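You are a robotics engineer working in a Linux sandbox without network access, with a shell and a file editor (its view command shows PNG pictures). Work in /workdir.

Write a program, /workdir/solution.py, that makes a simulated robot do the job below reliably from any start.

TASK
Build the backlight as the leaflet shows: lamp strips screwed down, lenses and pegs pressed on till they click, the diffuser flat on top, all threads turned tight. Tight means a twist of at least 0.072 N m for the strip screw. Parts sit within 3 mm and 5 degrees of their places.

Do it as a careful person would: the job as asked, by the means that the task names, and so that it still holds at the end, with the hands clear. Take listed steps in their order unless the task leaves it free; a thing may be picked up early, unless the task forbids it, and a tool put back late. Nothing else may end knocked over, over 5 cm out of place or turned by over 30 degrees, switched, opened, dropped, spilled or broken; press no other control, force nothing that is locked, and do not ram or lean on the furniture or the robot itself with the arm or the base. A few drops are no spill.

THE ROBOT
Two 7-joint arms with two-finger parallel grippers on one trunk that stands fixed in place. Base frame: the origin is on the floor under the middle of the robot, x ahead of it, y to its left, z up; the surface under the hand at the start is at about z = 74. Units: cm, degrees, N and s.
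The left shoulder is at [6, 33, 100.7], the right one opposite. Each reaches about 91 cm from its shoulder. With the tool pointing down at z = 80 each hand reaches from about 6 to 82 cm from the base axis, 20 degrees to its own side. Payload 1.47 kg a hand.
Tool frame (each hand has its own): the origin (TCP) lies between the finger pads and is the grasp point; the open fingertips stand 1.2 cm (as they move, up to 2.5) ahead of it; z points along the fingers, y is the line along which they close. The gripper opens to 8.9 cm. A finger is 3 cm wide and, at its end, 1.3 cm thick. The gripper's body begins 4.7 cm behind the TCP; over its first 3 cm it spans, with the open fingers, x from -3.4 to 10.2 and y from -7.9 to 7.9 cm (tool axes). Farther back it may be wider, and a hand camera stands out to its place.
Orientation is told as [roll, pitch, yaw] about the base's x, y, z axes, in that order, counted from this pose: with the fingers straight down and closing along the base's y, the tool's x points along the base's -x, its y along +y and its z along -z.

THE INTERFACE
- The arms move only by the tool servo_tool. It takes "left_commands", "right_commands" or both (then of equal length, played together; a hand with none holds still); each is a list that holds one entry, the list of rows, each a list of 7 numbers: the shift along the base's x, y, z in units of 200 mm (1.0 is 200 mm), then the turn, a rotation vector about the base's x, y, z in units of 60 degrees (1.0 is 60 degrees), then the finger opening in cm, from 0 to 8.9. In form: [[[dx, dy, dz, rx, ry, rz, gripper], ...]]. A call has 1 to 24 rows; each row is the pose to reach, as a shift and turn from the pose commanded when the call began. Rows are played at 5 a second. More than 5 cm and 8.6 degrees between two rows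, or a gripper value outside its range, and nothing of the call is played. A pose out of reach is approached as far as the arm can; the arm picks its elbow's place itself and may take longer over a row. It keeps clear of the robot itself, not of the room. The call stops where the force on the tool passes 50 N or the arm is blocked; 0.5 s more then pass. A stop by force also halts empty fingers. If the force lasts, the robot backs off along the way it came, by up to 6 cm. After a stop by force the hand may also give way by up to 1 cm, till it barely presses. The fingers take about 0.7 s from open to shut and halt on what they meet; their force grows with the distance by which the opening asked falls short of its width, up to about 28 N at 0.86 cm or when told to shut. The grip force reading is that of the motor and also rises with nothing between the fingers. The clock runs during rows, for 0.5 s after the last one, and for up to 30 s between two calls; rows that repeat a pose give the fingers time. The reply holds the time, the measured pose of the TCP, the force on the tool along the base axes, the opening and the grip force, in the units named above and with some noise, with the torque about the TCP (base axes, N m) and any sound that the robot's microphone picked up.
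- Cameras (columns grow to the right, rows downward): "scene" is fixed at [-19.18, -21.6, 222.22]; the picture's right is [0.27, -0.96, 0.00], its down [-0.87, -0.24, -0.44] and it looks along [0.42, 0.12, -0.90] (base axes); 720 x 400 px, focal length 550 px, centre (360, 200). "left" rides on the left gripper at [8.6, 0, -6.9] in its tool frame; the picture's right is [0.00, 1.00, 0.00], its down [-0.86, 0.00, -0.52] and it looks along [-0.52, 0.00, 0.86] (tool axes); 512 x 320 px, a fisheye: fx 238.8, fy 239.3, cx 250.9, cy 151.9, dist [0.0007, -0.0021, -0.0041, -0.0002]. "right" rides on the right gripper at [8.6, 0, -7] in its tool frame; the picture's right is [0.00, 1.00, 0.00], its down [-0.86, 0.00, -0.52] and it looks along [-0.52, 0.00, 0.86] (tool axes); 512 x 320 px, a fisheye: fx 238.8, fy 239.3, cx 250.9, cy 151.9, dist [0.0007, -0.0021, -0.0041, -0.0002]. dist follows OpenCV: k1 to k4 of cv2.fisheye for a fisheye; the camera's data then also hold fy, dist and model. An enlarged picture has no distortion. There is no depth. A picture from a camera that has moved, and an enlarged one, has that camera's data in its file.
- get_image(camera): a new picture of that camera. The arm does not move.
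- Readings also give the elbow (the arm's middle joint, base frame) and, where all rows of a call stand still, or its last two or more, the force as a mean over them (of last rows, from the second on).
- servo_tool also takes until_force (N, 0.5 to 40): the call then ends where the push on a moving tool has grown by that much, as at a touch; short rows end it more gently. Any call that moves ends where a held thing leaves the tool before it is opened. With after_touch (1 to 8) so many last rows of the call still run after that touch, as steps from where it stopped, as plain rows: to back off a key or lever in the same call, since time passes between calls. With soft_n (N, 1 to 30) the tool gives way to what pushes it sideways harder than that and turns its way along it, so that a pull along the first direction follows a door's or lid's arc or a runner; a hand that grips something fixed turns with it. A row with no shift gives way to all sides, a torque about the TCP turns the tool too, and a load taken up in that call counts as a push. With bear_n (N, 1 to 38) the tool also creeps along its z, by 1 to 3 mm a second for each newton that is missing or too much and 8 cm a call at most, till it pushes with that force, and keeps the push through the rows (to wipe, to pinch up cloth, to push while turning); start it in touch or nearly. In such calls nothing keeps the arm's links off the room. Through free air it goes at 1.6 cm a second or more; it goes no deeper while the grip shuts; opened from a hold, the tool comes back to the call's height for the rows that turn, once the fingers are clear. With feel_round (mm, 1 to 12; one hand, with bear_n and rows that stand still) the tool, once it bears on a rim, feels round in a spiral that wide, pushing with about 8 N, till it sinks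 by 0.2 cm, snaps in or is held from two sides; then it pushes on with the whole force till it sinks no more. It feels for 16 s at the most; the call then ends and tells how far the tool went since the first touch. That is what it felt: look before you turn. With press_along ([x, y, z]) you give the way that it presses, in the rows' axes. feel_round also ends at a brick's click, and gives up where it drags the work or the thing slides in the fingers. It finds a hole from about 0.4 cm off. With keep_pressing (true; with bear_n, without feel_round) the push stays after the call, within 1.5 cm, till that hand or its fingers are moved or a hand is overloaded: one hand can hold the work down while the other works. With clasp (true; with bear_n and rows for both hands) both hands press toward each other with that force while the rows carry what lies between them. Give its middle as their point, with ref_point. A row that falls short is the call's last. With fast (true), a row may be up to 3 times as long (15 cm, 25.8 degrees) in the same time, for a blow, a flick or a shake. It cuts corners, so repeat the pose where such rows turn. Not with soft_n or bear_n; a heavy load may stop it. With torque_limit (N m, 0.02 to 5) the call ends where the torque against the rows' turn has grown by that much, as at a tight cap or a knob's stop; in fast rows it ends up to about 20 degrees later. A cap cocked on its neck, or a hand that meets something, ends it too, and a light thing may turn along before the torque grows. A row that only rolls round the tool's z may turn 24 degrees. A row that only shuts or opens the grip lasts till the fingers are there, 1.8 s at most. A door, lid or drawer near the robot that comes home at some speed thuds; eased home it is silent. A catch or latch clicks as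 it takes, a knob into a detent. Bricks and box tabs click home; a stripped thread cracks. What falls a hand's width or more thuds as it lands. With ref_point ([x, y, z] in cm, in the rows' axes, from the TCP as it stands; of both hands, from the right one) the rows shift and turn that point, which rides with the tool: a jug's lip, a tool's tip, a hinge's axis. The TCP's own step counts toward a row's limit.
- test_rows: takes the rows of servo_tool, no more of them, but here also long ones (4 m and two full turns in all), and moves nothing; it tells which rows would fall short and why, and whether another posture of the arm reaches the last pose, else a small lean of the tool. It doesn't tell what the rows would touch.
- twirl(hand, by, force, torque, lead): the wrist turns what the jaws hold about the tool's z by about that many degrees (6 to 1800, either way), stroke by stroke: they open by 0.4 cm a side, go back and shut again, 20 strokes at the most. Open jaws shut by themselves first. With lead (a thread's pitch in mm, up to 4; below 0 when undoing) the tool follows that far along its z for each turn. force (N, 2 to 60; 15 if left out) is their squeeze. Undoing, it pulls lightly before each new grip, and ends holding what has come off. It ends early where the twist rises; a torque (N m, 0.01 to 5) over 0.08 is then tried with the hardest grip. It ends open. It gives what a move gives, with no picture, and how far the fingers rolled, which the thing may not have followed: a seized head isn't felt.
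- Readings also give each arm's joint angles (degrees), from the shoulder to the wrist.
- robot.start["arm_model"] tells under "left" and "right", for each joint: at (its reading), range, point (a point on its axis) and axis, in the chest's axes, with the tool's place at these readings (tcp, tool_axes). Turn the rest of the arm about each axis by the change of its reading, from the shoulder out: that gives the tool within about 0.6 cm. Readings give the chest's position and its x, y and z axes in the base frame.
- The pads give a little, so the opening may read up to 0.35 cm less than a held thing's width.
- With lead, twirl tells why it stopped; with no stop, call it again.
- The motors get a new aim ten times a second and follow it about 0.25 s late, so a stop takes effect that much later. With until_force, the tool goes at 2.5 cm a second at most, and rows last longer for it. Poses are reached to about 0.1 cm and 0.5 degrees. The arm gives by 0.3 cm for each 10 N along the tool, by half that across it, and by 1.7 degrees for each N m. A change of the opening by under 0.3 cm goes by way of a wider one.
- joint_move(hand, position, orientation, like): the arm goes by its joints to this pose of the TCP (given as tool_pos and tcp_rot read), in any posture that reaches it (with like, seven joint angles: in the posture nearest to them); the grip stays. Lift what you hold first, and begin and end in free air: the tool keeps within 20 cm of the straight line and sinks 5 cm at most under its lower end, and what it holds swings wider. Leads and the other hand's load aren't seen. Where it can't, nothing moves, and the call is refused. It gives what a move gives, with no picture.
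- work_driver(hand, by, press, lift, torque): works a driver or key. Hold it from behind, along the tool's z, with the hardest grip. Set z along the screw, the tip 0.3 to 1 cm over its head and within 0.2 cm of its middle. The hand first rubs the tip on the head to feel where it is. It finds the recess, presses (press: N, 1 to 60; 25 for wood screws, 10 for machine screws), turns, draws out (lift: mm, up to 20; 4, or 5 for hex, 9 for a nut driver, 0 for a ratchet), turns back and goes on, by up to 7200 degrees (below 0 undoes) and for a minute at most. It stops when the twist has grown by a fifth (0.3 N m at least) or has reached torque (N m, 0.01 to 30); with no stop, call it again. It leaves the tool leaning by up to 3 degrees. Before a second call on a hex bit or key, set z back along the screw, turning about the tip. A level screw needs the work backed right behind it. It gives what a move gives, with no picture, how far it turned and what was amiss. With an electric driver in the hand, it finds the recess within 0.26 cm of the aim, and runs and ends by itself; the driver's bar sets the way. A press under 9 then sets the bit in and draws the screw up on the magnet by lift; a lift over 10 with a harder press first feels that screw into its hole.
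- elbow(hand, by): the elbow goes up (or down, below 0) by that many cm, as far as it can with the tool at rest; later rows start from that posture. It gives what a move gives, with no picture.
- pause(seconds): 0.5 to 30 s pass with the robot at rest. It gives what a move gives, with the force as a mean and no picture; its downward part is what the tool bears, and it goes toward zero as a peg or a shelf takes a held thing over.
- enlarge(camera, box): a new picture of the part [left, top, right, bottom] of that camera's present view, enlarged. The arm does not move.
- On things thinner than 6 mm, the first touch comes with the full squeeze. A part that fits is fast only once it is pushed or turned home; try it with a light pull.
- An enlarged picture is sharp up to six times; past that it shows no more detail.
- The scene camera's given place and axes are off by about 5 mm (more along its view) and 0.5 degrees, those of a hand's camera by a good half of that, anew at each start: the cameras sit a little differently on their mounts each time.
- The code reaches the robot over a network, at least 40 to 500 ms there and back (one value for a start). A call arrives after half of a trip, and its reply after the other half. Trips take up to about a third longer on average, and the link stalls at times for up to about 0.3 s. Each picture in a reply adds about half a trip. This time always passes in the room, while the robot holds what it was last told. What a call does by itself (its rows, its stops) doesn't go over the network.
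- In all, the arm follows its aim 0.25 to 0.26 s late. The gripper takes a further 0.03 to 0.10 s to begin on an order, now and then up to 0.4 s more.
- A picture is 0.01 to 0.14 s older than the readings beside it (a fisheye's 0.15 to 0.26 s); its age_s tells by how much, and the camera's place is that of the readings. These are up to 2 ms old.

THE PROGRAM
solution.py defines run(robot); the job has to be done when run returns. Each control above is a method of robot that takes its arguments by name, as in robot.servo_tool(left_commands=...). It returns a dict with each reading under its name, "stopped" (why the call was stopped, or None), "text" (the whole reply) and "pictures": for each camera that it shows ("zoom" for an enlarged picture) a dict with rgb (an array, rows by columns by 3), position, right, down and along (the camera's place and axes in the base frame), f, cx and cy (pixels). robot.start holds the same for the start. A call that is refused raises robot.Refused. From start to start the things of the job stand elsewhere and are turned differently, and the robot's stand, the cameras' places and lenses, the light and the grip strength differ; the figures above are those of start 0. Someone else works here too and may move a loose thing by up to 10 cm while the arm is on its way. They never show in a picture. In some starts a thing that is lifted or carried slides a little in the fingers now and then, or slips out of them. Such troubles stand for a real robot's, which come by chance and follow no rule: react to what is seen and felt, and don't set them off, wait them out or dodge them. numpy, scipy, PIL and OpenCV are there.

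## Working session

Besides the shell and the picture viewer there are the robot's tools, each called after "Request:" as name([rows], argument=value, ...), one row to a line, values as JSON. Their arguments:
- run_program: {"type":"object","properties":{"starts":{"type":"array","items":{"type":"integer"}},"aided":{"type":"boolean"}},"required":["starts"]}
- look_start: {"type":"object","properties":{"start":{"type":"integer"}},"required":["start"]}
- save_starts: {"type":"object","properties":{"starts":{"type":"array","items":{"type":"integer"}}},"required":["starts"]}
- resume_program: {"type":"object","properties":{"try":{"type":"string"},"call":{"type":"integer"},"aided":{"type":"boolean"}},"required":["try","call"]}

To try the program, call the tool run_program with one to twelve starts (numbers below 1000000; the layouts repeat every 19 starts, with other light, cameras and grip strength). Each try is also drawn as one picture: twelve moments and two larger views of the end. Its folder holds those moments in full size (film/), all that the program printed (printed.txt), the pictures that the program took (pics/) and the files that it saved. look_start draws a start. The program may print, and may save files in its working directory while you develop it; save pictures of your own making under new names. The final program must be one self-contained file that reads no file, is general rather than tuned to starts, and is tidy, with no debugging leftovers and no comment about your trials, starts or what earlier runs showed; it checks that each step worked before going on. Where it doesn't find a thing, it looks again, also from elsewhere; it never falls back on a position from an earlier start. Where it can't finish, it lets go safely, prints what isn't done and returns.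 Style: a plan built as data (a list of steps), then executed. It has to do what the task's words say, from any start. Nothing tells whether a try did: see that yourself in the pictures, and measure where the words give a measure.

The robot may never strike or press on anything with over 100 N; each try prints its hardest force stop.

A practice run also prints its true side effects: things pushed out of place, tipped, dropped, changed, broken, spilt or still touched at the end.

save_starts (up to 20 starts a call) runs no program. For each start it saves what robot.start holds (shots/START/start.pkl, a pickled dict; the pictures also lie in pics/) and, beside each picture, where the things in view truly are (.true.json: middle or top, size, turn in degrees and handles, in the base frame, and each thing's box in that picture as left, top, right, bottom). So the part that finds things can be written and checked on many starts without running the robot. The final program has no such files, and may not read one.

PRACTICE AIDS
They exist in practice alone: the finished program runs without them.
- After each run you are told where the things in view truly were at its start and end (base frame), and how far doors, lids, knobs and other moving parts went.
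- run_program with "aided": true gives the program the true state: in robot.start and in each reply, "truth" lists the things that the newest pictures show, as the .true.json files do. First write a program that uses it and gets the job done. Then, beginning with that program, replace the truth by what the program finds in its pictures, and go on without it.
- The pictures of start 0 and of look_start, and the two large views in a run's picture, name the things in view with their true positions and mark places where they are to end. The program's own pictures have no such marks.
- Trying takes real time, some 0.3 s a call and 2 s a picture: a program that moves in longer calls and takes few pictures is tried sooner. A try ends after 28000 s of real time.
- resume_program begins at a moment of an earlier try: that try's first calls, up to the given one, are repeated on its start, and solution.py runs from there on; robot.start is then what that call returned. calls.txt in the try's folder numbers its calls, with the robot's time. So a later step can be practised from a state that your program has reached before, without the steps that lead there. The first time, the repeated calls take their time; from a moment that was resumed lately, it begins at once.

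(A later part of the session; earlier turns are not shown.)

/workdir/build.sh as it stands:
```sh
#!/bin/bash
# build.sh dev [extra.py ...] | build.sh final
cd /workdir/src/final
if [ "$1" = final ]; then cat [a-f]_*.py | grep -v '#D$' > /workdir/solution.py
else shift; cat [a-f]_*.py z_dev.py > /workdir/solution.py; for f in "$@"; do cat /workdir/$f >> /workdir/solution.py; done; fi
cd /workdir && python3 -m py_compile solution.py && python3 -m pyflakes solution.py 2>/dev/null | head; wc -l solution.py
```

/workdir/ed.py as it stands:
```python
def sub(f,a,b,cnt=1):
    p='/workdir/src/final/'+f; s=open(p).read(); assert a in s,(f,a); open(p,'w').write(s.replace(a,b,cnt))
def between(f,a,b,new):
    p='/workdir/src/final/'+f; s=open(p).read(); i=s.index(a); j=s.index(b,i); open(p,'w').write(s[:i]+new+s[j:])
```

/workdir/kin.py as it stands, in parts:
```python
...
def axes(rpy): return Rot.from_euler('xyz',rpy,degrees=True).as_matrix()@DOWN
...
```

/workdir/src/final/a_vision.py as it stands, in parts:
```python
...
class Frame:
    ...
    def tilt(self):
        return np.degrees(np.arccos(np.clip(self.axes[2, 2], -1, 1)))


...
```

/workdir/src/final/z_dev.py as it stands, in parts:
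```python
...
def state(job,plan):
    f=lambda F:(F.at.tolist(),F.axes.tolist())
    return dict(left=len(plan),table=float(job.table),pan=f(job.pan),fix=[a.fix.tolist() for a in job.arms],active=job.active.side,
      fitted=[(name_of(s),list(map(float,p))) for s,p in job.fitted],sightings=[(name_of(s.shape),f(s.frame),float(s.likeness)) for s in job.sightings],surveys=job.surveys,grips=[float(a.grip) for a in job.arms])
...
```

Request:
run_program(starts=[4,12,7], aided=true)

```text
start 4: the program ran to its end; ended at 207 s after 90 calls; force stops 0; side effects: none; picture: runs/018_start4/film.png
truly, at the start (base frame, cm): backlight pan middle [42.3, -6.0, 76.0], turned -90.0 degrees; diffuser plate middle [45.0, -39.0, 77.1], turned -180.0 degrees; lamp strip middle [44.8, 35.7, 76.1], turned 0.0 degrees; lamp strip middle [44.8, 32.3, 76.1], turned 0.0 degrees; lamp lens middle [57.6, 30.3, 74.8], turned 156.0 degrees; lamp lens middle [27.9, 3.4, 74.4], turned 29.0 degrees; lamp lens middle [43.6, 23.0, 74.8], turned 2.0 degrees; lamp lens middle [35.8, 27.7, 74.8], turned 19.0 degrees; lamp lens middle [59.5, 5.4, 74.4], turned -29.0 degrees; lamp lens middle [43.8, 27.1, 74.8], turned 162.0 degrees; lamp lens middle [40.3, 23.5, 74.8], turned 90.0 degrees; lamp lens middle [41.2, 40.8, 74.4], turned -108.0 degrees; support peg middle [60.0, 15.4, 76.2], turned -9.0 degrees; support peg middle [62.8, 29.3, 75.4], turned 51.0 degrees; support peg middle [30.4, 16.8, 75.8], turned 127.0 degrees; support peg middle [56.9, 9.4, 75.4], turned 91.0 degrees
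truly, at the end (base frame, cm): backlight pan middle [42.3, -6.0, 76.0], turned -90.0 degrees; diffuser plate middle [45.0, -39.0, 77.1], turned -180.0 degrees; lamp strip middle [46.8, -6.0, 75.4], turned -90.0 degrees; lamp strip middle [37.8, -6.0, 75.4], turned -90.0 degrees; lamp lens middle [57.6, 30.3, 74.8], turned 156.0 degrees; lamp lens middle [27.9, 3.4, 74.4], turned 29.0 degrees; lamp lens middle [43.6, 23.0, 74.8], turned 2.0 degrees; lamp lens middle [35.8, 27.7, 74.8], turned 19.0 degrees; lamp lens middle [59.5, 5.4, 74.4], turned -29.0 degrees; lamp lens middle [43.8, 27.1, 74.8], turned 162.0 degrees; lamp lens middle [40.3, 23.5, 74.8], turned 90.0 degrees; lamp lens middle [41.2, 40.8, 74.4], turned -108.0 degrees; support peg middle [60.0, 15.4, 76.2], turned -9.0 degrees; support peg middle [62.8, 29.3, 75.4], turned 51.0 degrees; support peg middle [30.4, 16.8, 75.8], turned 127.0 degrees; support peg middle [56.9, 9.4, 75.4], turned 91.0 degrees
CRASH

start 12: the program ran to its end; ended at 181 s after 83 calls; force stops 0; side effects: none; picture: runs/018_start12/film.png
truly, at the start (base frame, cm): backlight pan middle [38.2, -15.7, 76.0], turned -87.0 degrees; diffuser plate middle [38.0, -47.1, 77.1], turned -180.0 degrees; lamp strip middle [39.8, 25.7, 76.1], turned 0.0 degrees; lamp strip middle [39.8, 22.3, 76.1], turned 0.0 degrees; strip screw middle [34.6, 12.1, 74.9], turned 6.0 degrees; lamp lens middle [33.7, 17.8, 74.8], turned -80.0 degrees; lamp lens middle [33.7, 30.0, 74.4], turned -111.0 degrees; lamp lens middle [28.6, 29.5, 74.4], turned -86.0 degrees; lamp lens middle [60.2, 12.2, 75.2], turned 180.0 degrees; lamp lens middle [27.3, 13.5, 74.8], turned 90.0 degrees; lamp lens middle [46.9, 30.7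, 74.4], turned 59.0 degrees; lamp lens middle [56.6, -3.0, 74.4], turned 25.0 degrees; lamp lens middle [22.1, 14.1, 74.4], turned 11.0 degrees; support peg middle [30.3, 16.5, 75.8], turned 146.0 degrees; support peg middle [52.6, -16.4, 75.4], turned -80.0 degrees; support peg middle [60.4, 20.1, 75.8], turned -140.0 degrees
truly, at the end (base frame, cm): backlight pan middle [38.2, -15.7, 76.0], turned -87.0 degrees; diffuser plate middle [38.0, -47.1, 77.1], turned -180.0 degrees; lamp strip middle [42.7, -15.5, 75.4], turned -87.0 degrees; lamp strip middle [33.7, -15.9, 75.4], turned -87.0 degrees; strip screw middle [34.6, 12.1, 74.9], turned 6.0 degrees; lamp lens middle [33.7, 17.8, 74.8], turned -80.0 degrees; lamp lens middle [33.7, 30.0, 74.4], turned -111.0 degrees; lamp lens middle [28.6, 29.5, 74.4], turned -86.0 degrees; lamp lens middle [60.2, 12.2, 75.2], turned 180.0 degrees; lamp lens middle [27.3, 13.5, 74.8], turned 90.0 degrees; lamp lens middle [46.9, 30.7, 74.4], turned 59.0 degrees; lamp lens middle [56.6, -3.0, 74.4], turned 25.0 degrees; lamp lens middle [22.1, 14.1, 74.4], turned 11.0 degrees; support peg middle [30.3, 16.5, 75.8], turned 146.0 degrees; support peg middle [52.6, -16.4, 75.4], turned -80.0 degrees; support peg middle [60.4, 20.1, 75.8], turned -140.0 degrees
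CRASH

start 7: the program ran to its end; ended at 167 s after 81 calls; force stops 0; side effects: none; picture: runs/018_start7/film.png
truly, at the start (base frame, cm): backlight pan middle [42.1, -14.8, 76.0], turned -90.0 degrees; diffuser plate middle [42.3, -48.8, 77.1], turned 169.0 degrees; lamp strip middle [44.8, 25.7, 76.1], turned 0.0 degrees; lamp strip middle [44.8, 22.3, 76.1], turned 0.0 degrees; lamp lens middle [27.1, 24.0, 74.4], turned -79.0 degrees; lamp lens middle [60.1, -1.7, 74.4], turned -90.0 degrees; lamp lens middle [27.3, 8.0, 74.4], turned 72.0 degrees; lamp lens middle [51.2, 30.7, 74.4], turned 159.0 degrees; lamp lens middle [31.1, 10.4, 74.8], turned -92.0 degrees; lamp lens middle [33.5, 29.5, 74.4], turned 32.0 degrees; lamp lens middle [60.6, -21.7, 74.4], turned -64.0 degrees; lamp lens middle [60.9, -7.8, 74.4], turned 42.0 degrees; support peg middle [32.3, 16.6, 75.8], turned 71.0 degrees; support peg middle [27.2, -10.1, 75.4], turned -7.0 degrees; support peg middle [39.6, 17.8, 75.8], turned -112.0 degrees; support peg middle [27.1, -5.4, 75.4], turned 157.0 degrees
truly, at the end (base frame, cm): backlight pan middle [42.1, -14.8, 76.0], turned -90.0 degrees; diffuser plate middle [42.3, -48.8, 77.1], turned 169.0 degrees; lamp strip middle [46.6, -14.8, 75.4], turned -90.0 degrees; lamp strip middle [37.6, -14.8, 75.4], turned -90.0 degrees; lamp lens middle [27.1, 24.0, 74.4], turned -79.0 degrees; lamp lens middle [60.1, -1.7, 74.4], turned -90.0 degrees; lamp lens middle [27.3, 8.0, 74.4], turned 72.0 degrees; lamp lens middle [51.2, 30.7, 74.4], turned 159.0 degrees; lamp lens middle [31.1, 10.4, 74.8], turned -92.0 degrees; lamp lens middle [33.5, 29.5, 74.4], turned 32.0 degrees; lamp lens middle [60.6,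 -21.7, 74.4], turned -64.0 degrees; lamp lens middle [60.9, -7.8, 74.4], turned 42.0 degrees; support peg middle [32.3, 16.6, 75.8], turned 71.0 degrees; support peg middle [27.2, -10.1, 75.4], turned -7.0 degrees; support peg middle [39.6, 17.8, 75.8], turned -112.0 degrees; support peg middle [27.1, -5.4, 75.4], turned 157.0 degrees
CRASH
```

```bash
cd /workdir && cut -c1-220 runs/018_start4/out.txt; for s in 12 7; do tail -n 40 runs/018_start$s/out.txt | cut -c1-200 | grep -v "File\|^    "; done
```

```text
== find the pan and set the cameras right ()
   locate PAN [3] [0.79] [42.6, -6.12, 74.88] y-90.0 t0 TRUE [42.3, -6.0] [74.0, 78.0] -90.0 0
   sight PAN_MARKS [4] [0.7] [42.54, -5.93, 74.88] y-90.0 t0 d [-0.06, 0.2, 0.0] TRUE [42.3, -6.0] [74.0, 78.0] -90.0 0
   > l {'until_force': 3} [42.53, -6.07, 77.34, 0.0, 0.0, -47.0] F [-0.3, -0.1, 0.6] w 0.02 STOP
floor 74.91
calibrated left 21 [0.07, 0.11, 0.5, 0.06, -0.24, -0.2, -0.23, -0.1, 0.04] [0.0, 0.01, 0.02]
calibrated right 21 [-0.25, -0.35, 0.2, 0.29, 0.06, -0.09, 0.04, -0.02, 0.05] [0.01, 0.02, 0.04]
-- done; call 33 t 87.1 rt 139
== lay a lamp strip on its pins (4.5,)
   locate STRIP [15] [0.91] [44.72, 35.75, 75.83] y0.1 t0 TRUE [44.8, 35.7] [75.6, 76.6] 0.0 0
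   sight STRIP [16] [0.94] [44.74, 35.69, 75.83] y0.1 t0 d [0.02, -0.06, 0.0] TRUE [44.8, 35.7] [75.6, 76.6] 0.0 0
   sight STRIP [17] [0.97] [44.84, 35.66, 75.82] y0.1 t0 d [0.11, -0.02, 0.0] TRUE [44.8, 35.7] [75.6, 76.6] 0.0 0
   strip STRIP [16, 17] [0.92, 0.97] [44.76, 35.67, 75.71] y0.1 t0 TRUE [44.8, 35.7] [75.6, 76.6] 0.0 0
   > l {'until_force': 4} [44.8, 35.71, 79.21, -0.2, -0.1, 0.0] F [0.8, 0.0, -0.6] w 2.7 
   settled 3 [0.05, 0.02, -0.01, -0.2, 0.0, 0.07]
   > l {'until_force': 4} [44.78, 35.73, 77.74, -0.4, -0.1, 0.0] F [0.4, 1.0, 0.2] w 2.7 
   settled 1 [-0.02, -0.06, 0.02, -0.1, -0.1, 0.07]
   grasp 1.77 1.8 [-0.02, 0.0, 2.06]
   sight HOLE [18] [0.98] [42.3, -10.51, 74.91] y0.0 t0 d [-0.05, 0.05, 0.0]
   held strip STRIP [19] [0.79] [46.95, -6.18, 79.61] y-89.7 t0 d [-0.01, -0.17, -0.0] TRUE [47.0, -6.0] [79.1, 80.5] -90.0 1
   settled 5 [0.06, -0.06, -0.0, -0.3, 0.1, -0.27]
   > l {'until_force': 4} [46.79, -5.95, 77.42, 0.4, -0.1, -89.8] F [-0.1, -0.6, 1.2] w 1.77 STOP
   strip height [-0.01, -0.1, 0.25]
   locate PAN [20] [0.87] [42.36, -6.11, 74.91] y-89.9 t0 TRUE [42.3, -6.0] [74.0, 78.0] -90.0 0
   sight PAN_MARKS [21] [0.86] [42.34, -6.1, 74.91] y-89.9 t0 d [-0.01, 0.01, 0.0] TRUE [42.3, -6.0] [74.0, 78.0] -90.0 0
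   sight STRIP [21] [0.87] [46.85, -6.08, 75.11] y-89.9 t0 d [0.01, 0.02, 0.0] TRUE [46.8, -6.0] [74.9, 75.9] -90.0 0
   strip ends [0.02, 0.02]
-- done; call 64 t 148.5 rt 268
== lay a lamp strip on its pins (-4.5,)
   locate STRIP [22] [0.91] [44.86, 32.0, 75.83] y0.1 t0 TRUE [44.8, 32.1] [75.6, 76.6] 0.0 0
   sight STRIP [23] [0.93] [44.82, 32.03, 75.83] y0.1 t0 d [-0.04, 0.03, 0.0] TRUE [44.8, 32.1] [75.6, 76.6] 0.0 0
   sight STRIP [24] [0.96] [44.83, 32.04, 75.82] y0.1 t0 d [0.01, 0.01, 0.0] TRUE [44.8, 32.1] [75.6, 76.6] 0.0 0
   strip STRIP [23, 24] [0.93, 0.97] [44.81, 32.04, 75.78] y0.0 t0 TRUE [44.8, 32.1] [75.6, 76.6] 0.0 0
   > l {'until_force': 4} [44.97, 32.15, 79.17, 0.2, -0.2, 0.1] F [0.4, 0.5, -0.2] w 2.61 
   settled 1 [0.0, -0.06, 0.01, -0.2, 0.2, -0.06]
   > l {'until_force': 4} [44.88, 31.87, 77.87, -0.1, 0.4, 0.1] F [0.0, 0.0, -0.1] w 2.61 
   settled 1 [-0.04, 0.03, 0.0, 0.3, 0.0, -0.06]
   grasp 1.8 1.8 [-0.04, 0.0, 2.08]
   sight HOLE [25] [0.97] [42.32, -10.52, 74.91] y0.0 t0 d [-0.03, 0.08, 0.0]
   held strip STRIP [26] [0.89] [37.61, -6.29, 79.59] y-89.7 t0 d [-0.02, -0.09, -0.0] TRUE [37.6, -6.2] [79.3, 80.5] -90.0 0
   settled 2 [0.01, -0.0, 0.02, 0.4, -0.0, -0.2]
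   > l {'until_force': 4} [37.85, -5.99, 77.45, -0.5, 0.3, -90.0] F [0.0, 0.8, 0.8] w 1.8 STOP
   strip height [0.0, -0.02, 0.26]
   locate PAN [27] [0.86] [42.35, -6.12, 74.91] y-89.9 t0 TRUE [42.3, -6.0] [74.0, 78.0] -90.0 0
   sight PAN_MARKS [28] [0.83] [42.33, -6.08, 74.91] y-89.9 t0 d [-0.02, 0.04, 0.0] TRUE [42.3, -6.0] [74.0, 78.0] -90.0 0
   sight STRIP [28] [0.89] [37.84, -6.07, 75.11] y-89.8 t0 d [0.01, 0.01, 0.0] TRUE [37.8, -6.0] [74.9, 75.9] -90.0 0
   strip ends [0.02, 0.03]
-- done; call 88 t 199.6 rt 380
== screw a strip down (4.5,)
Traceback (most recent call last):
  File "solution.py", line 1131, in run
    try: _run(robot)
         ~~~~^^^^^^^
  File "solution.py", line 1061, in run
    while plan and carry_out(job, *plan[0]):
                   ~~~~~~~~~^^^^^^^^^^^^^^^
  File "solution.py", line 1044, in carry_out
    step(job, *arguments)
    ~~~~^^^^^^^^^^^^^^^^^
  File "solution.py", line 977, in screw_down
    arm = self.fetch(SCREW, self.pan([0, lane, 0]))
  File "solution.py", line 920, in fetch
    sighting = self.next_sighting(part)
  File "solution.py", line 729, in next_sighting
    self.survey()
    ~~~~~~~~~~~^^
  File "solution.py", line 716, in survey
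    self.scan(np.add([x, self.pan.at[1] + beside], shift), postures)
    ~~~~~~~~~^^^^^^^^^^^^^^^^^^^^^^^^^^^^^^^^^^^^^^^^^^^^^^^^^^^^^^^
  File "solution.py", line 704, in scan
    frame = refine([view], part, frame, turns=[Z] * (frame.tilt > 1), blurs=[1.5])
                                              ~~~~^~~~~~~~~~~~~~~~~~
TypeError: can't multiply sequence by non-int of type 'numpy.bool'

   settled 0 [0.01, -0.04, 0.02, 0.0, -0.1, 0.27]
   > l {'until_force': 4} [39.89, 22.19, 77.85, 0.0, 0.1, 0.5] F [-0.8, -0.7, -0.9] w 2.62 
   settled 0 [-0.05, -0.03, 0.0, 0.0, -0.1, -0.23]
   grasp 1.82 1.8 [-0.05, 0.0, 2.07]
   sight HOLE [25] [0.96] [38.42, -20.24, 74.9] y0.0 t0 d [0.02, 0.01, 0.0]
   held strip STRIP [26] [0.77] [33.65, -15.94, 79.66] y-87.2 t0 d [-0.0, -0.09, -0.0] TRUE [33.7, -15.9] [79.5, 80.5] -87.0 0
   settled 5 [-0.03, -0.02, 0.04, 0.2, -0.1, 0.23]
   > l {'until_force': 4} [33.69, -15.98, 77.43, -0.2, 0.2, -87.5] F [-0.2, -0.3, 0.8] w 1.82 STOP
   strip height [-0.03, -0.05, 0.25]
   locate PAN [27] [0.87] [38.22, -15.75, 74.9] y-87.3 t0 TRUE [38.2, -15.7] [74.0, 78.0] -87.0 0
   sight PAN_MARKS [28] [0.8] [38.2, -15.75, 74.9] y-87.2 t0 d [-0.02, 0.01, 0.0] TRUE [38.2, -15.7] [74.0, 78.0] -87.0 0
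   sight STRIP [28] [0.88] [33.71, -15.93, 75.1] y-87.3 t0 d [0.01, 0.03, 0.0] TRUE [33.7, -15.9] [74.9, 75.9] -87.0 0
   strip ends [0.03, 0.03]
-- done; call 80 t 174.3 rt 329
== screw a strip down (4.5,)
Traceback (most recent call last):
TypeError: can't multiply sequence by non-int of type 'numpy.bool'

   settled 0 [-0.02, 0.02, 0.03, 0.1, 0.1, 0.01]
   > l {'until_force': 4} [44.75, 22.74, 77.91, -0.1, -0.1, 0.2] F [-1.2, 0.3, -0.5] w 2.68 
   settled 0 [-0.04, -0.03, -0.05, 0.1, 0.1, -0.09]
   grasp 1.79 1.8 [-0.04, 0.0, 2.13]
   sight HOLE [25] [0.96] [42.08, -19.27, 74.91] y0.0 t0 d [-0.0, 0.04, 0.0]
   held strip STRIP [26] [0.88] [37.57, -14.81, 79.62] y-89.8 t0 d [-0.02, -0.03, 0.0] TRUE [37.6, -14.8] [79.5, 80.5] -90.0 0
   settled 1 [-0.01, 0.02, -0.02, 0.0, 0.0, 0.12]
   > l {'until_force': 4} [37.62, -14.77, 77.42, -0.1, -0.0, -90.4] F [-0.6, -0.5, 1.3] w 1.79 STOP
   strip height [0.01, -0.0, 0.17]
   locate PAN [27] [0.81] [42.13, -14.85, 74.91] y-90.2 t0 TRUE [42.1, -14.8] [74.0, 78.0] -90.0 0
   sight PAN_MARKS [28] [0.83] [42.12, -14.83, 74.91] y-90.1 t0 d [-0.01, 0.02, 0.0] TRUE [42.1, -14.8] [74.0, 78.0] -90.0 0
   sight STRIP [28] [0.88] [37.62, -14.83, 75.11] y-90.2 t0 d [0.01, -0.01, 0.0] TRUE [37.6, -14.8] [74.9, 75.9] -90.0 0
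   strip ends [0.02, 0.01]
-- done; call 79 t 161.3 rt 317
== screw a strip down (4.5,)
Traceback (most recent call last):
TypeError: can't multiply sequence by non-int of type 'numpy.bool'
```

```bash
cd /workdir && python3 - <<'E'
from ed import *
sub('a_vision.py','return np.degrees(np.arccos(np.clip(self.axes[2, 2], -1, 1)))','return float(np.degrees(np.arccos(np.clip(self.axes[2, 2], -1, 1))))')
E
cat > resume.sh <<'E'
#!/bin/bash
# resume.sh RUNDIR call [extra.py]: build with the state at that call
cd /workdir; python3 - <<P
for l in open('runs/$1/states.txt'):
    n,S=eval(l)
    if n==$2: open('tmp/state.py','w').write('STATE='+repr(S)+'\n'); print('ok')
P
./build.sh dev tmp/state.py $3
E
chmod +x resume.sh; ./build.sh dev; tail -5 runs/018_start4/calls.txt | cut -c1-200
```

```text
1132 solution.py
86 199.6 s servo_tool
87 200.1 s enlarge
88 202.3 s enlarge
89 206.5 s servo_tool
90 206.9 s enlarge
```

Request:
run_program(starts=[4,0,7,5], aided=true)

```text
start 4: the program ran to its end; ended at 1072 s after 553 calls; force stops 0; side effects: none; picture: runs/019_start4/film.png
truly, at the start (base frame, cm): backlight pan middle [42.3, -6.0, 76.0], turned -90.0 degrees; diffuser plate middle [45.0, -39.0, 77.1], turned -180.0 degrees; lamp strip middle [44.8, 35.7, 76.1], turned 0.0 degrees; lamp strip middle [44.8, 32.3, 76.1], turned 0.0 degrees; lamp lens middle [57.6, 30.3, 74.8], turned 156.0 degrees; lamp lens middle [27.9, 3.4, 74.4], turned 29.0 degrees; lamp lens middle [43.6, 23.0, 74.8], turned 2.0 degrees; lamp lens middle [35.8, 27.7, 74.8], turned 19.0 degrees; lamp lens middle [59.5, 5.4, 74.4], turned -29.0 degrees; lamp lens middle [43.8, 27.1, 74.8], turned 162.0 degrees; lamp lens middle [40.3, 23.5, 74.8], turned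 90.0 degrees; lamp lens middle [41.2, 40.8, 74.4], turned -108.0 degrees; support peg middle [60.0, 15.4, 76.2], turned -9.0 degrees; support peg middle [62.8, 29.3, 75.4], turned 51.0 degrees; support peg middle [30.4, 16.8, 75.8], turned 127.0 degrees; support peg middle [56.9, 9.4, 75.4], turned 91.0 degrees
truly, at the end (base frame, cm): backlight pan middle [42.3, -6.2, 76.0], turned -92.0 degrees; diffuser plate middle [45.0, -39.0, 77.1], turned -180.0 degrees; lamp strip middle [37.8, -6.1, 75.4], turned -92.0 degrees; lamp strip middle [46.8, -6.4, 75.4], turned -92.0 degrees; lamp lens middle [38.1, 3.9, 75.6], turned 156.0 degrees; lamp lens middle [37.4, -16.1, 75.6], turned 120.0 degrees; lamp lens middle [37.7, -9.7, 75.6], turned 8.0 degrees; lamp lens middle [46.9, -2.8, 75.6], turned 9.0 degrees; lamp lens middle [46.4, -16.4, 75.6], turned 41.0 degrees; lamp lens middle [37.9, -2.5, 75.6], turned 162.0 degrees; lamp lens middle [46.7, -10.0, 75.6], turned 31.0 degrees; lamp lens middle [47.1, 3.6, 75.6], turned -107.0 degrees; support peg middle [42.1, -10.7, 75.7], turned 71.0 degrees; support peg middle [42.7, 6.2, 75.7], turned -39.0 degrees; support peg middle [42.5, -1.7, 75.7], turned 67.0 degrees; support peg middle [41.9, -18.8, 75.7], turned 170.0 degrees

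start 0: the program ran to its end; ended at 780 s after 458 calls; force stops 0; side effects: none; picture: runs/019_start0/film.png
truly, at the start (base frame, cm): backlight pan middle [37.3, -11.0, 76.0], turned -90.0 degrees; diffuser plate middle [38.9, -43.9, 77.1], turned 172.0 degrees; lamp strip middle [39.8, 30.7, 76.1], turned 0.0 degrees; lamp strip middle [39.8, 27.3, 76.1], turned 0.0 degrees; strip screw middle [28.8, 34.3, 74.5], turned -133.0 degrees; strip screw middle [26.6, 12.7, 74.9], turned 28.0 degrees; lamp lens middle [49.5, 34.4, 74.4], turned 59.0 degrees; lamp lens middle [23.0, -7.0, 74.4], turned -157.0 degrees; lamp lens middle [43.4, 34.0, 74.4], turned -55.0 degrees; lamp lens middle [45.9, 9.3, 74.4], turned -82.0 degrees; lamp lens middle [31.5, 23.8, 74.8], turned 164.0 degrees; lamp lens middle [22.7, 0.4, 74.4], turned 117.0 degrees; lamp lens middle [22.4, 18.4, 74.4], turned -49.0 degrees; lamp lens middle [54.0, -2.3, 74.4], turned 121.0 degrees; support peg middle [58.5, 6.6, 75.4], turned -50.0 degrees; support peg middle [56.8, 29.6, 75.4], turned 64.0 degrees
truly, at the end (base frame, cm): backlight pan middle [37.3, -11.3, 76.0], turned -91.0 degrees; diffuser plate middle [38.9, -43.9, 77.1], turned 172.0 degrees; lamp strip middle [41.8, -11.4, 75.4], turned -91.0 degrees; lamp strip middle [32.8, -11.3, 75.4], turned -91.0 degrees; strip screw middle [41.8, -11.3, 74.9], turned 169.0 degrees; strip screw middle [32.8, -11.2, 74.9], turned -28.0 degrees; lamp lens middle [41.9, -1.4, 75.6], turned -121.0 degrees; lamp lens middle [23.0, -7.0, 74.4], turned -157.0 degrees; lamp lens middle [32.9, -1.3, 75.6], turned -56.0 degrees; lamp lens middle [45.9, 9.2, 74.4], turned -81.0 degrees; lamp lens middle [41.8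, -7.8, 75.6], turned 165.0 degrees; lamp lens middle [22.7, 0.4, 74.4], turned 117.0 degrees; lamp lens middle [32.8, -7.7, 75.6], turned -139.0 degrees; lamp lens middle [54.0, -2.3, 74.4], turned 121.0 degrees; support peg middle [58.5, 6.6, 75.4], turned -50.0 degrees; support peg middle [56.8, 29.6, 75.4], turned 64.0 degrees
screw a strip down: the fingers did not shut on the thing as they should
press a lens on: the fingers met something beside it
press a lens on: the fingers met something beside it
press a lens on: the fingers met something beside it
press a lens on: the fingers met something beside it
press a lens on: the fingers met something beside it
press a lens on: the fingers met something beside it
Not done: press a lens on
Not done: press a lens on
Not done: press a lens on
Not done: press a lens on
Not done: press a peg in
Not done: press a peg in
Not done: press a peg in
Not done: press a peg in

start 7: the program ran to its end; ended at 960 s after 440 calls; force stops 0; side effects: none; picture: runs/019_start7/film.png
truly, at the start (base frame, cm): backlight pan middle [42.1, -14.8, 76.0], turned -90.0 degrees; diffuser plate middle [42.3, -48.8, 77.1], turned 169.0 degrees; lamp strip middle [44.8, 25.7, 76.1], turned 0.0 degrees; lamp strip middle [44.8, 22.3, 76.1], turned 0.0 degrees; lamp lens middle [27.1, 24.0, 74.4], turned -79.0 degrees; lamp lens middle [60.1, -1.7, 74.4], turned -90.0 degrees; lamp lens middle [27.3, 8.0, 74.4], turned 72.0 degrees; lamp lens middle [51.2, 30.7, 74.4], turned 159.0 degrees; lamp lens middle [31.1, 10.4, 74.8], turned -92.0 degrees; lamp lens middle [33.5, 29.5, 74.4], turned 32.0 degrees; lamp lens middle [60.6, -21.7, 74.4], turned -64.0 degrees; lamp lens middle [60.9, -7.8, 74.4], turned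 42.0 degrees; support peg middle [32.3, 16.6, 75.8], turned 71.0 degrees; support peg middle [27.2, -10.1, 75.4], turned -7.0 degrees; support peg middle [39.6, 17.8, 75.8], turned -112.0 degrees; support peg middle [27.1, -5.4, 75.4], turned 157.0 degrees
truly, at the end (base frame, cm): backlight pan middle [43.3, -14.6, 76.0], turned -90.0 degrees; diffuser plate middle [42.3, -48.8, 77.1], turned 169.0 degrees; lamp strip middle [47.8, -14.6, 75.4], turned -90.0 degrees; lamp strip middle [38.8, -14.5, 75.4], turned -90.0 degrees; lamp lens middle [27.1, 24.0, 74.4], turned -79.0 degrees; lamp lens middle [60.1, -1.7, 74.4], turned -90.0 degrees; lamp lens middle [27.3, 8.0, 74.4], turned 72.0 degrees; lamp lens middle [51.2, 30.7, 74.4], turned 159.0 degrees; lamp lens middle [31.1, 10.4, 74.8], turned -92.0 degrees; lamp lens middle [33.5, 29.5, 74.4], turned 32.0 degrees; lamp lens middle [60.6, -21.7, 74.4], turned -64.0 degrees; lamp lens middle [60.9, -7.8, 74.4], turned 42.0 degrees; support peg middle [32.3, 16.6, 75.8], turned 71.0 degrees; support peg middle [27.2, -10.1, 75.4], turned -7.0 degrees; support peg middle [39.6, 17.8, 75.8], turned -112.0 degrees; support peg middle [27.1, -5.4, 75.4], turned 157.0 degrees
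screw a strip down: the screw's head is not between the fingers
screw a strip down: the screw's head is not between the fingers
screw a strip down: the screw's head is not between the fingers
screw a strip down: it is not where it was seen
screw a strip down: it is not where it was seen
screw a strip down: it is not where it was seen
screw a strip down: it is not where it was seen
screw a strip down: it is not where it was seen
screw a strip down: it is not where it was seen
screw a strip down: it is not where it was seen
screw a strip down: it is not where it was seen
Not done: screw a strip down
Not done: press a lens on
Not done: press a lens on
Not done: press a lens on
Not done: press a lens on
Not done: press a lens on
Not done: press a lens on
Not done: press a lens on
Not done: press a lens on
Not done: press a peg in
Not done: press a peg in
Not done: press a peg in
Not done: press a peg in

start 5: the program ran to its end; ended at 807 s after 258 calls; force stops 0; side effects: none; picture: runs/019_start5/film.png
truly, at the start (base frame, cm): backlight pan middle [39.3, -22.5, 76.0], turned -90.0 degrees; diffuser plate middle [44.5, -53.7, 77.1], turned -179.0 degrees; lamp strip middle [44.8, 20.7, 76.1], turned 0.0 degrees; lamp strip middle [44.8, 17.3, 76.1], turned 0.0 degrees; lamp lens middle [62.4, 20.0, 74.4], turned 0.0 degrees; lamp lens middle [49.9, 15.2, 74.8], turned -132.0 degrees; lamp lens middle [27.3, 8.8, 74.4], turned 93.0 degrees; lamp lens middle [41.5, 24.3, 74.4], turned -133.0 degrees; lamp lens middle [57.5, -7.3, 74.4], turned -148.0 degrees; lamp lens middle [61.8, 10.2, 74.4], turned 74.0 degrees; lamp lens middle [58.1, -16.3, 74.4], turned 66.0 degrees; lamp lens middle [37.8, 8.2, 74.8], turned -134.0 degrees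; support peg middle [67.1, 9.1, 75.8], turned 52.0 degrees; support peg middle [35.2, 25.0, 75.4], turned 72.0 degrees; support peg middle [43.0, 11.7, 75.8], turned -133.0 degrees; support peg middle [55.3, -20.0, 75.4], turned -81.0 degrees
truly, at the end (base frame, cm): backlight pan middle [39.3, -22.5, 76.0], turned -90.0 degrees; diffuser plate middle [44.5, -53.7, 77.1], turned -179.0 degrees; lamp strip middle [43.8, -22.4, 75.4], turned -90.0 degrees; lamp strip middle [38.6, -22.4, 75.4], turned -89.0 degrees; strip screw middle [66.4, 3.0, 74.9], turned -160.0 degrees; strip screw middle [54.1, -25.4, 74.5], turned -170.0 degrees; lamp lens middle [62.4, 20.0, 74.4], turned 0.0 degrees; lamp lens middle [49.9, 15.2, 74.8], turned -132.0 degrees; lamp lens middle [27.3, 8.8, 74.4], turned 93.0 degrees; lamp lens middle [41.5, 24.3, 74.4], turned -133.0 degrees; lamp lens middle [57.5, -7.3, 74.4], turned -148.0 degrees; lamp lens middle [61.8, 10.2, 74.4], turned 74.0 degrees; lamp lens middle [58.1, -16.3, 74.4], turned 66.0 degrees; lamp lens middle [37.8, 8.2, 74.8], turned -134.0 degrees; support peg middle [67.1, 9.1, 75.8], turned 52.0 degrees; support peg middle [35.2, 25.0, 75.4], turned 72.0 degrees
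lay a lamp strip on its pins: the right hand lost what it held
lay a lamp strip on its pins: the strip did not go over its pins
lay a lamp strip on its pins: the left arm is held up
lay a lamp strip on its pins: the left arm is held up
lay a lamp strip on its pins: the fingers did not shut on the thing as they should
lay a lamp strip on its pins: the fingers met something beside the strip
Not done: lay a lamp strip on its pins
Not done: screw a strip down
Not done: screw a strip down
Not done: press a lens on
Not done: press a lens on
Not done: press a lens on
Not done: press a lens on
Not done: press a lens on
Not done: press a lens on
Not done: press a lens on
Not done: press a lens on
Not done: press a peg in
Not done: press a peg in
Not done: press a peg in
Not done: press a peg in
```

```bash
cd /workdir && cat > lg.sh <<'E'
#!/bin/bash
# lg.sh RUN from to
sed -n "${2:-1},${3:-9999}p" /workdir/runs/$1/out.txt | sed -e 's/, /,/g' -e "s/'until_force'/uf/; s/'torque_limit'/tq/; s/'bear_n'/bn/; s/^   //; s/\.0\b//g" | cut -c1-${W:-190}
E
chmod +x lg.sh; wc -l runs/019_*/out.txt; grep -n "^==\|^!!\|^--" runs/019_start4/out.txt | cut -c1-70 | paste - - | head -20; ./lg.sh 019_start4 45 175 | grep -v "^scan"
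```

```text
  294 runs/019_start0/out.txt
  381 runs/019_start4/out.txt
  226 runs/019_start5/out.txt
  264 runs/019_start7/out.txt
 1165 total
1:== find the pan and set the cameras right ()	8:-- done; call 33 t 86.5 rt 117
9:== lay a lamp strip on its pins (4.5,)	28:-- done; call 61 t 145.2 rt 227
29:== lay a lamp strip on its pins (-4.5,)	48:-- done; call 86 t 197.2 rt 323
49:== screw a strip down (4.5,)	121:-- done; call 188 t 396.0 rt 703
122:== screw a strip down (-4.5,)	161:-- done; call 261 t 555.6 rt 951
162:== press a lens on ((-10.0, 4.5),)	178:-- done; call 285 t 596.0 rt 1013
179:== press a lens on ((-10.0, -4.5),)	195:-- done; call 305 t 630.4 rt 1070
196:== press a lens on ((-3.6, 4.5),)	212:-- done; call 329 t 670.8 rt 1127
213:== press a lens on ((-3.6, -4.5),)	229:-- done; call 356 t 713.7 rt 1185
230:== press a lens on ((3.6, 4.5),)	246:-- done; call 382 t 757.3 rt 1252
247:== press a lens on ((3.6, -4.5),)	263:-- done; call 402 t 793.0 rt 1300
264:== press a lens on ((10.0, 4.5),)	280:-- done; call 426 t 835.3 rt 1365
281:== press a lens on ((10.0, -4.5),)	297:-- done; call 448 t 876.0 rt 1441
298:== press a peg in ((-12.5, 0),)	318:-- done; call 474 t 924.6 rt 1527
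319:== press a peg in ((-4.5, 0),)	339:-- done; call 498 t 969.4 rt 1613
340:== press a peg in ((4.5, 0),)	360:-- done; call 525 t 1017.9 rt 1725
361:== press a peg in ((12.5, 0),)	381:-- done; call 551 t 1064.6 rt 1819
sight PAN_MARKS [28] [0.81] [42.33,-6.04,74.92] y-89.8 t0 d [-0,0.02,0] TRUE [42.3,-6] [74,78] -90 0
sight STRIP [28] [0.89] [37.81,-6.07,75.12] y-89.8 t0 d [-0.02,-0.01,0] TRUE [37.8,-6] [74.9,75.9] -90 0
strip ends [0.02,0.02]
-- done; call 86 t 197.2 rt 323
== screw a strip down (4.5,)
  seen screw 0.78* 0.71* 0.62(57,27) 0.59(53,27) 0.59(20,29) 0.57(53,23) 0.57(49,27) 0.57(57,23)
 true [(59.2,12.2,74,0),(64.7,24.6,74.8,0)]
  seen lens 0.98* 0.98* 0.97* 0.97* 0.95* 0.94* 0.94* 0.93*
 true [(57.6,30.3,74.4,0),(27.9,3.4,74,0),(43.6,23,74.4,0),(35.8,27.7,74.4,0),(59.5,5.4,74,0),(43.8,27.1,74.4,0),(40.3,23.5,74.4,0),(41.2,40.8,74,0)]
  seen peg 0.95* 0.90* 0.84* 0.82*
 true [(60,15.4,74.8,0),(62.8,29.3,74,0),(30.4,16.8,74.4,0),(56.9,9.4,74,0)]
identify screw [45] [0.87] [64.72,24.58,75.07] y0 t0 TRUE [64.7,24.6] [74.8,75.9] -156 0
grasp yaw -90 offset 0 risk 1.45
sight screw [46] [0.72] [64.62,25.04,75.07] y0 t0 d [-0.1,0.46,0] TRUE [64.7,24.6] [74.8,75.9] -156 0
hover screw [45,46] [0.95,0.52] [64.68,24.58,75.71] y0 t0 d [-0.04,-0.01,0.64] TRUE [64.7,24.6] [74.8,75.9] -156 0
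> l {uf: 4} [64.81,24.58,79.45,0.1,0,-89.8] F [-0.1,0.1,-1] w 1.88 
settled 1 [-0.01,-0.04,0.05,-0.2,-0,0.3]
> l {uf: 4} [64.6,24.55,78,-0.3,0.1,-89.8] F [-0.2,0.7,-0.1] w 1.88 
settled 1 [-0.05,-0.02,-0.02,0.3,-0.1,-0.2]
grasp 0.89 0.88 [0.03,0,2.3]
sight HOLE [47] [0.87] [46.81,-6.02,75.12] y0 t0 d [-0.02,0.01,0]
sight screw [48] [0.65] [46.87,-6.13,78.92] y155.6 t0 d [0.01,-0.05,0] TRUE [46.8,-6.1] [78,79.1] 2 0
held screw [48] [0.65] [46.87,-6.13,78.92] y155.6 t0 d [0.01,-0.05,0] TRUE [46.8,-6.1] [78,79.1] 2 0
settled 5 [-0.09,-0.01,-0.02,0,0,-0.2]
> l {uf: 3} [46.84,-5.96,78.04,0,0,66.4] F [-0.2,0.2,0.5] w 0.89 STOP
touch [0.06,0.03,0.44]
settled 3 [-0.03,-0.01,-0.05,0.1,-0.1,-0]
> l {tq: 0.09} [46.96,-5.96,77.94,0.1,0.5,-198.8] F [2.2,-0.4,0.1] w 0.87 
stroke 310 569.8 [0.15,0.06,2.82]
settled 1 [-0.01,-0.03,0.01,0,-0.3,0.3]
> l {tq: 0.09} [46.8,-6.09,77.83,0,0,-198.6] F [-0.3,3.8,-0.9] w 0.9 
stroke 309.7 879.5 [-0.01,-0.07,2.71]
settled 1 [-0.01,0,-0.01,0.2,0.2,-0.2]
> l {tq: 0.09} [46.72,-5.95,77.79,-0.3,-0.2,-198.8] F [-3.5,1.8,0.4] w 0.86 
stroke 309.9 1189.4 [-0.09,0.07,2.67]
settled 5 [0.04,-0.11,0.02,-0.2,0.4,0.4]
> l {tq: 0.09} [46.73,-5.95,77.71,0.1,-0.2,-198.8] F [-0.6,0.4,-0.3] w 0.91 
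stroke 309.7 1499.1 [-0.08,0.07,2.59]
settled 3 [-0.02,0.03,-0.04,-0.1,-0.2,-0]
> l {tq: 0.09} [46.81,-6.03,77.65,0,0.2,-198.9] F [0.7,0.1,-0.1] w 0.89 
stroke 310.2 1809.3 [0,-0.01,2.53]
settled 1 [-0,-0.03,0.07,0,0,0.1]
> l {tq: 0.09} [46.79,-6.02,77.68,0,0,-198.6] F [-1.7,0.9,0] w 0.87 
stroke 309.8 2119.1 [-0.02,-0,2.56]
settled 1 [-0,-0.03,-0,0.1,-0.1,0.2]
> l {tq: 0.09} [46.83,-5.99,77.68,0.2,-0.2,-198.4] F [-1.2,1,0.7] w 0.9 
stroke 309.5 2428.6 [0.02,0.03,2.56]
settled 0 [-0.03,-0.02,-0.03,-0.1,0.2,-0.3]
> l {tq: 0.09} [46.81,-5.99,77.65,-0.1,-0.2,37.9] F [0.4,-0.7,-0.5] w 0.89 STOP
stroke 73.6 2502.2 [0,0.03,2.53]
settled 3 [0.02,-0.03,-0,0.2,-0.2,0.1]
> l {tq: 0.09} [46.77,-6.02,77.69,-0.2,-0.1,37.8] F [1.1,0.3,0.1] w 0.88 STOP
stroke 73.4 2575.6 [-0.04,-0,2.57]
sight screw [49] [0.74] [46.85,-6.02,75.3] y0 t0 d [0.04,-0.01,0] TRUE [46.8,-6] [74.4,75.5] 167 0
-- done; call 188 t 396 rt 703
== screw a strip down (-4.5,)
identify screw [50] [0.83] [59.25,12.18,75.07] y0 t0 TRUE [59.2,12.2] [74,75.1] -1 0
test left hand would fall short: row 9,10,11,12,13,14,15 (row 9: joint 7 at its end (1 is at the shoulder); short by 0 cm and 6 degrees; another posture of the arm reaches the last pose)
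grasp yaw -170 offset 0.5 risk 0.46
sight screw [51] [0.73] [59.07,12.12,75.07] y0 t0 d [-0.17,-0.06,0] TRUE [59.2,12.2] [74,75.1] -1 0
hover screw [50,51] [0.81,0.75] [59.26,12.15,74.77] y0 t0 d [0.02,-0.03,-0.29] TRUE [59.2,12.2] [74,75.1] -1 0
> l {uf: 4} [59.76,12.28,78.65,0.1,0.2,-170.2] F [0.5,0.1,-0.5] w 1.93 
settled 0 [-0,-0.04,-0.1,-0.1,-0.2,0.2]
> l {uf: 4} [59.84,12.21,76.91,-0.2,-0.2,-170.2] F [-0.2,0.5,0.5] w 1.93 
settled 2 [-0,-0.04,0,0.2,0.2,-0.3]
grasp 0.89 0.88 [0.5,0,2.28]
sight HOLE [52] [0.87] [37.82,-6.01,75.12] y0 t0 d [0.01,0.04,0]
sight screw [53] [0.75] [37.66,-6.09,78.99] y-131.1 t1 d [0.03,0,0] TRUE [37.7,-6] [78.2,79.4] -132 0
held screw [53] [0.75] [37.66,-6.09,78.99] y-131.1 t1 d [0.03,0,0] TRUE [37.7,-6] [78.2,79.4] -132 0
settled 5 [-0.06,0,0.05,-0,0.1,-0.13]
> l {uf: 3} [37.51,-6.47,77.84,0,-0.1,59.3] F [-0.4,-0.1,0.3] w 0.89 STOP
touch [-0.03,-0.02,0.26]
settled 3 [-0.03,0.01,-0.04,0.1,-0.2,-0.13]
> l {tq: 0.09} [37.96,-6.01,77.95,-0.3,0.3,-205.7] F [2.5,-0.5,0.4] w 0.87 
stroke 309.6 569.07 [0.14,0,2.83]
settled 1 [0,-0.01,-0.03,0,0.1,-0.23]
> l {tq: 0.09} [37.71,-5.96,77.87,-0.3,0,-205.8] F [0.5,2.5,0.2] w 0.87 
stroke 309.9 878.97 [-0.11,0.05,2.75]
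settled 2 [0,0.03,0.03,0.2,-0.1,-0.13]
> l {tq: 0.09} [37.82,-5.91,77.74,-0.1,0,-205.8] F [0.7,0.9,0.5] w 0.86 
stroke 309.7 1188.67 [-0,0.1,2.62]
settled 2 [-0.03,0.02,0.05,0,0.1,-0.03]
> l {tq: 0.09} [37.82,-6.02,77.64,0,0.1,-206] F [-0.8,-1.8,0.5] w 0.88 
stroke 310.2 1498.87 [-0,-0.01,2.52]
settled 1 [0.04,-0,-0,0.2,-0.2,-0.13]
> l {tq: 0.09} [37.95,-5.96,77.68,-0.3,-0.1,-206.1] F [-0.2,-0.2,0.6] w 0.9 
stroke 310.4 1809.27 [0.13,0.05,2.56]
settled 5 [-0.01,-0.04,0.01,-0.2,0.1,-0.23]
> l {tq: 0.09} [37.83,-6,77.68,0,0.1,-183] F [0.1,0.3,1.1] w 0.87 STOP
stroke 286.9 2096.17 [0.01,0.01,2.56]
settled 0 [0.02,0.02,-0,0,0,-0.13]
> l {tq: 0.09} [37.8,-6.09,77.71,-0.1,0,-95.3] F [-1,-0.7,-0.2] w 0.9 STOP
stroke 199.5 2295.67 [-0.02,-0.08,2.59]
sight screw [54] [0.72] [37.81,-6.03,75.3] y0 t0 d [-0.01,-0.02,0] TRUE [37.8,-6] [74.4,75.5] 34 0
-- done; call 261 t 555.6 rt 951
== press a lens on ((-10,4.5),)
identify lens [55] [0.96] [41.19,40.8,74.58] y0 t0 TRUE [41.2,40.8] [74,74.9] -108 0
grasp yaw -90 offset -0.5 risk 0.63
sight lens [56] [0.79] [41.17,40.57,74.58] y0 t0 d [-0.02,-0.23,0] TRUE [41.2,40.8] [74,74.9] -108 0
hover lens [55,56] [0.96,0.81] [41.19,40.79,74.29] y0 t0 d [-0.01,-0,-0.29] TRUE [41.2,40.8] [74,74.9] -108 0
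> l {uf: 4} [41.24,40.48,78.15,0,0,-90.2] F [0.9,0.8,0.1] w 2.71 
settled 2 [-0.04,0,0.05,0,0,0.2]
> l {uf: 4} [41.18,40.32,76.76,0,0,-89.7] F [0.2,1.2,0.4] w 2.71 
settled 0 [0.01,-0.03,-0.05,0,0,-0.3]
grasp 1.8 1.76 [-0.47,0,2.47]
sight LED [57] [0.98] [47.12,3.64,75.38] y0 t0 d [0.33,-0.39,0]
sight lens [58] [0.51] [46.69,4.09,79.25] y-0 t0 d [-0.02,0.06,0] TRUE [46.7,4.1] [79,79.9] -108 0
held lens [58] [0.51] [46.69,4.09,79.25] y-0 t0 d [-0.02,0.06,0] TRUE [46.7,4.1] [79,79.9] -108 0
settled 5 [-0.03,0.02,-0.02,0,0,-0.08]
```

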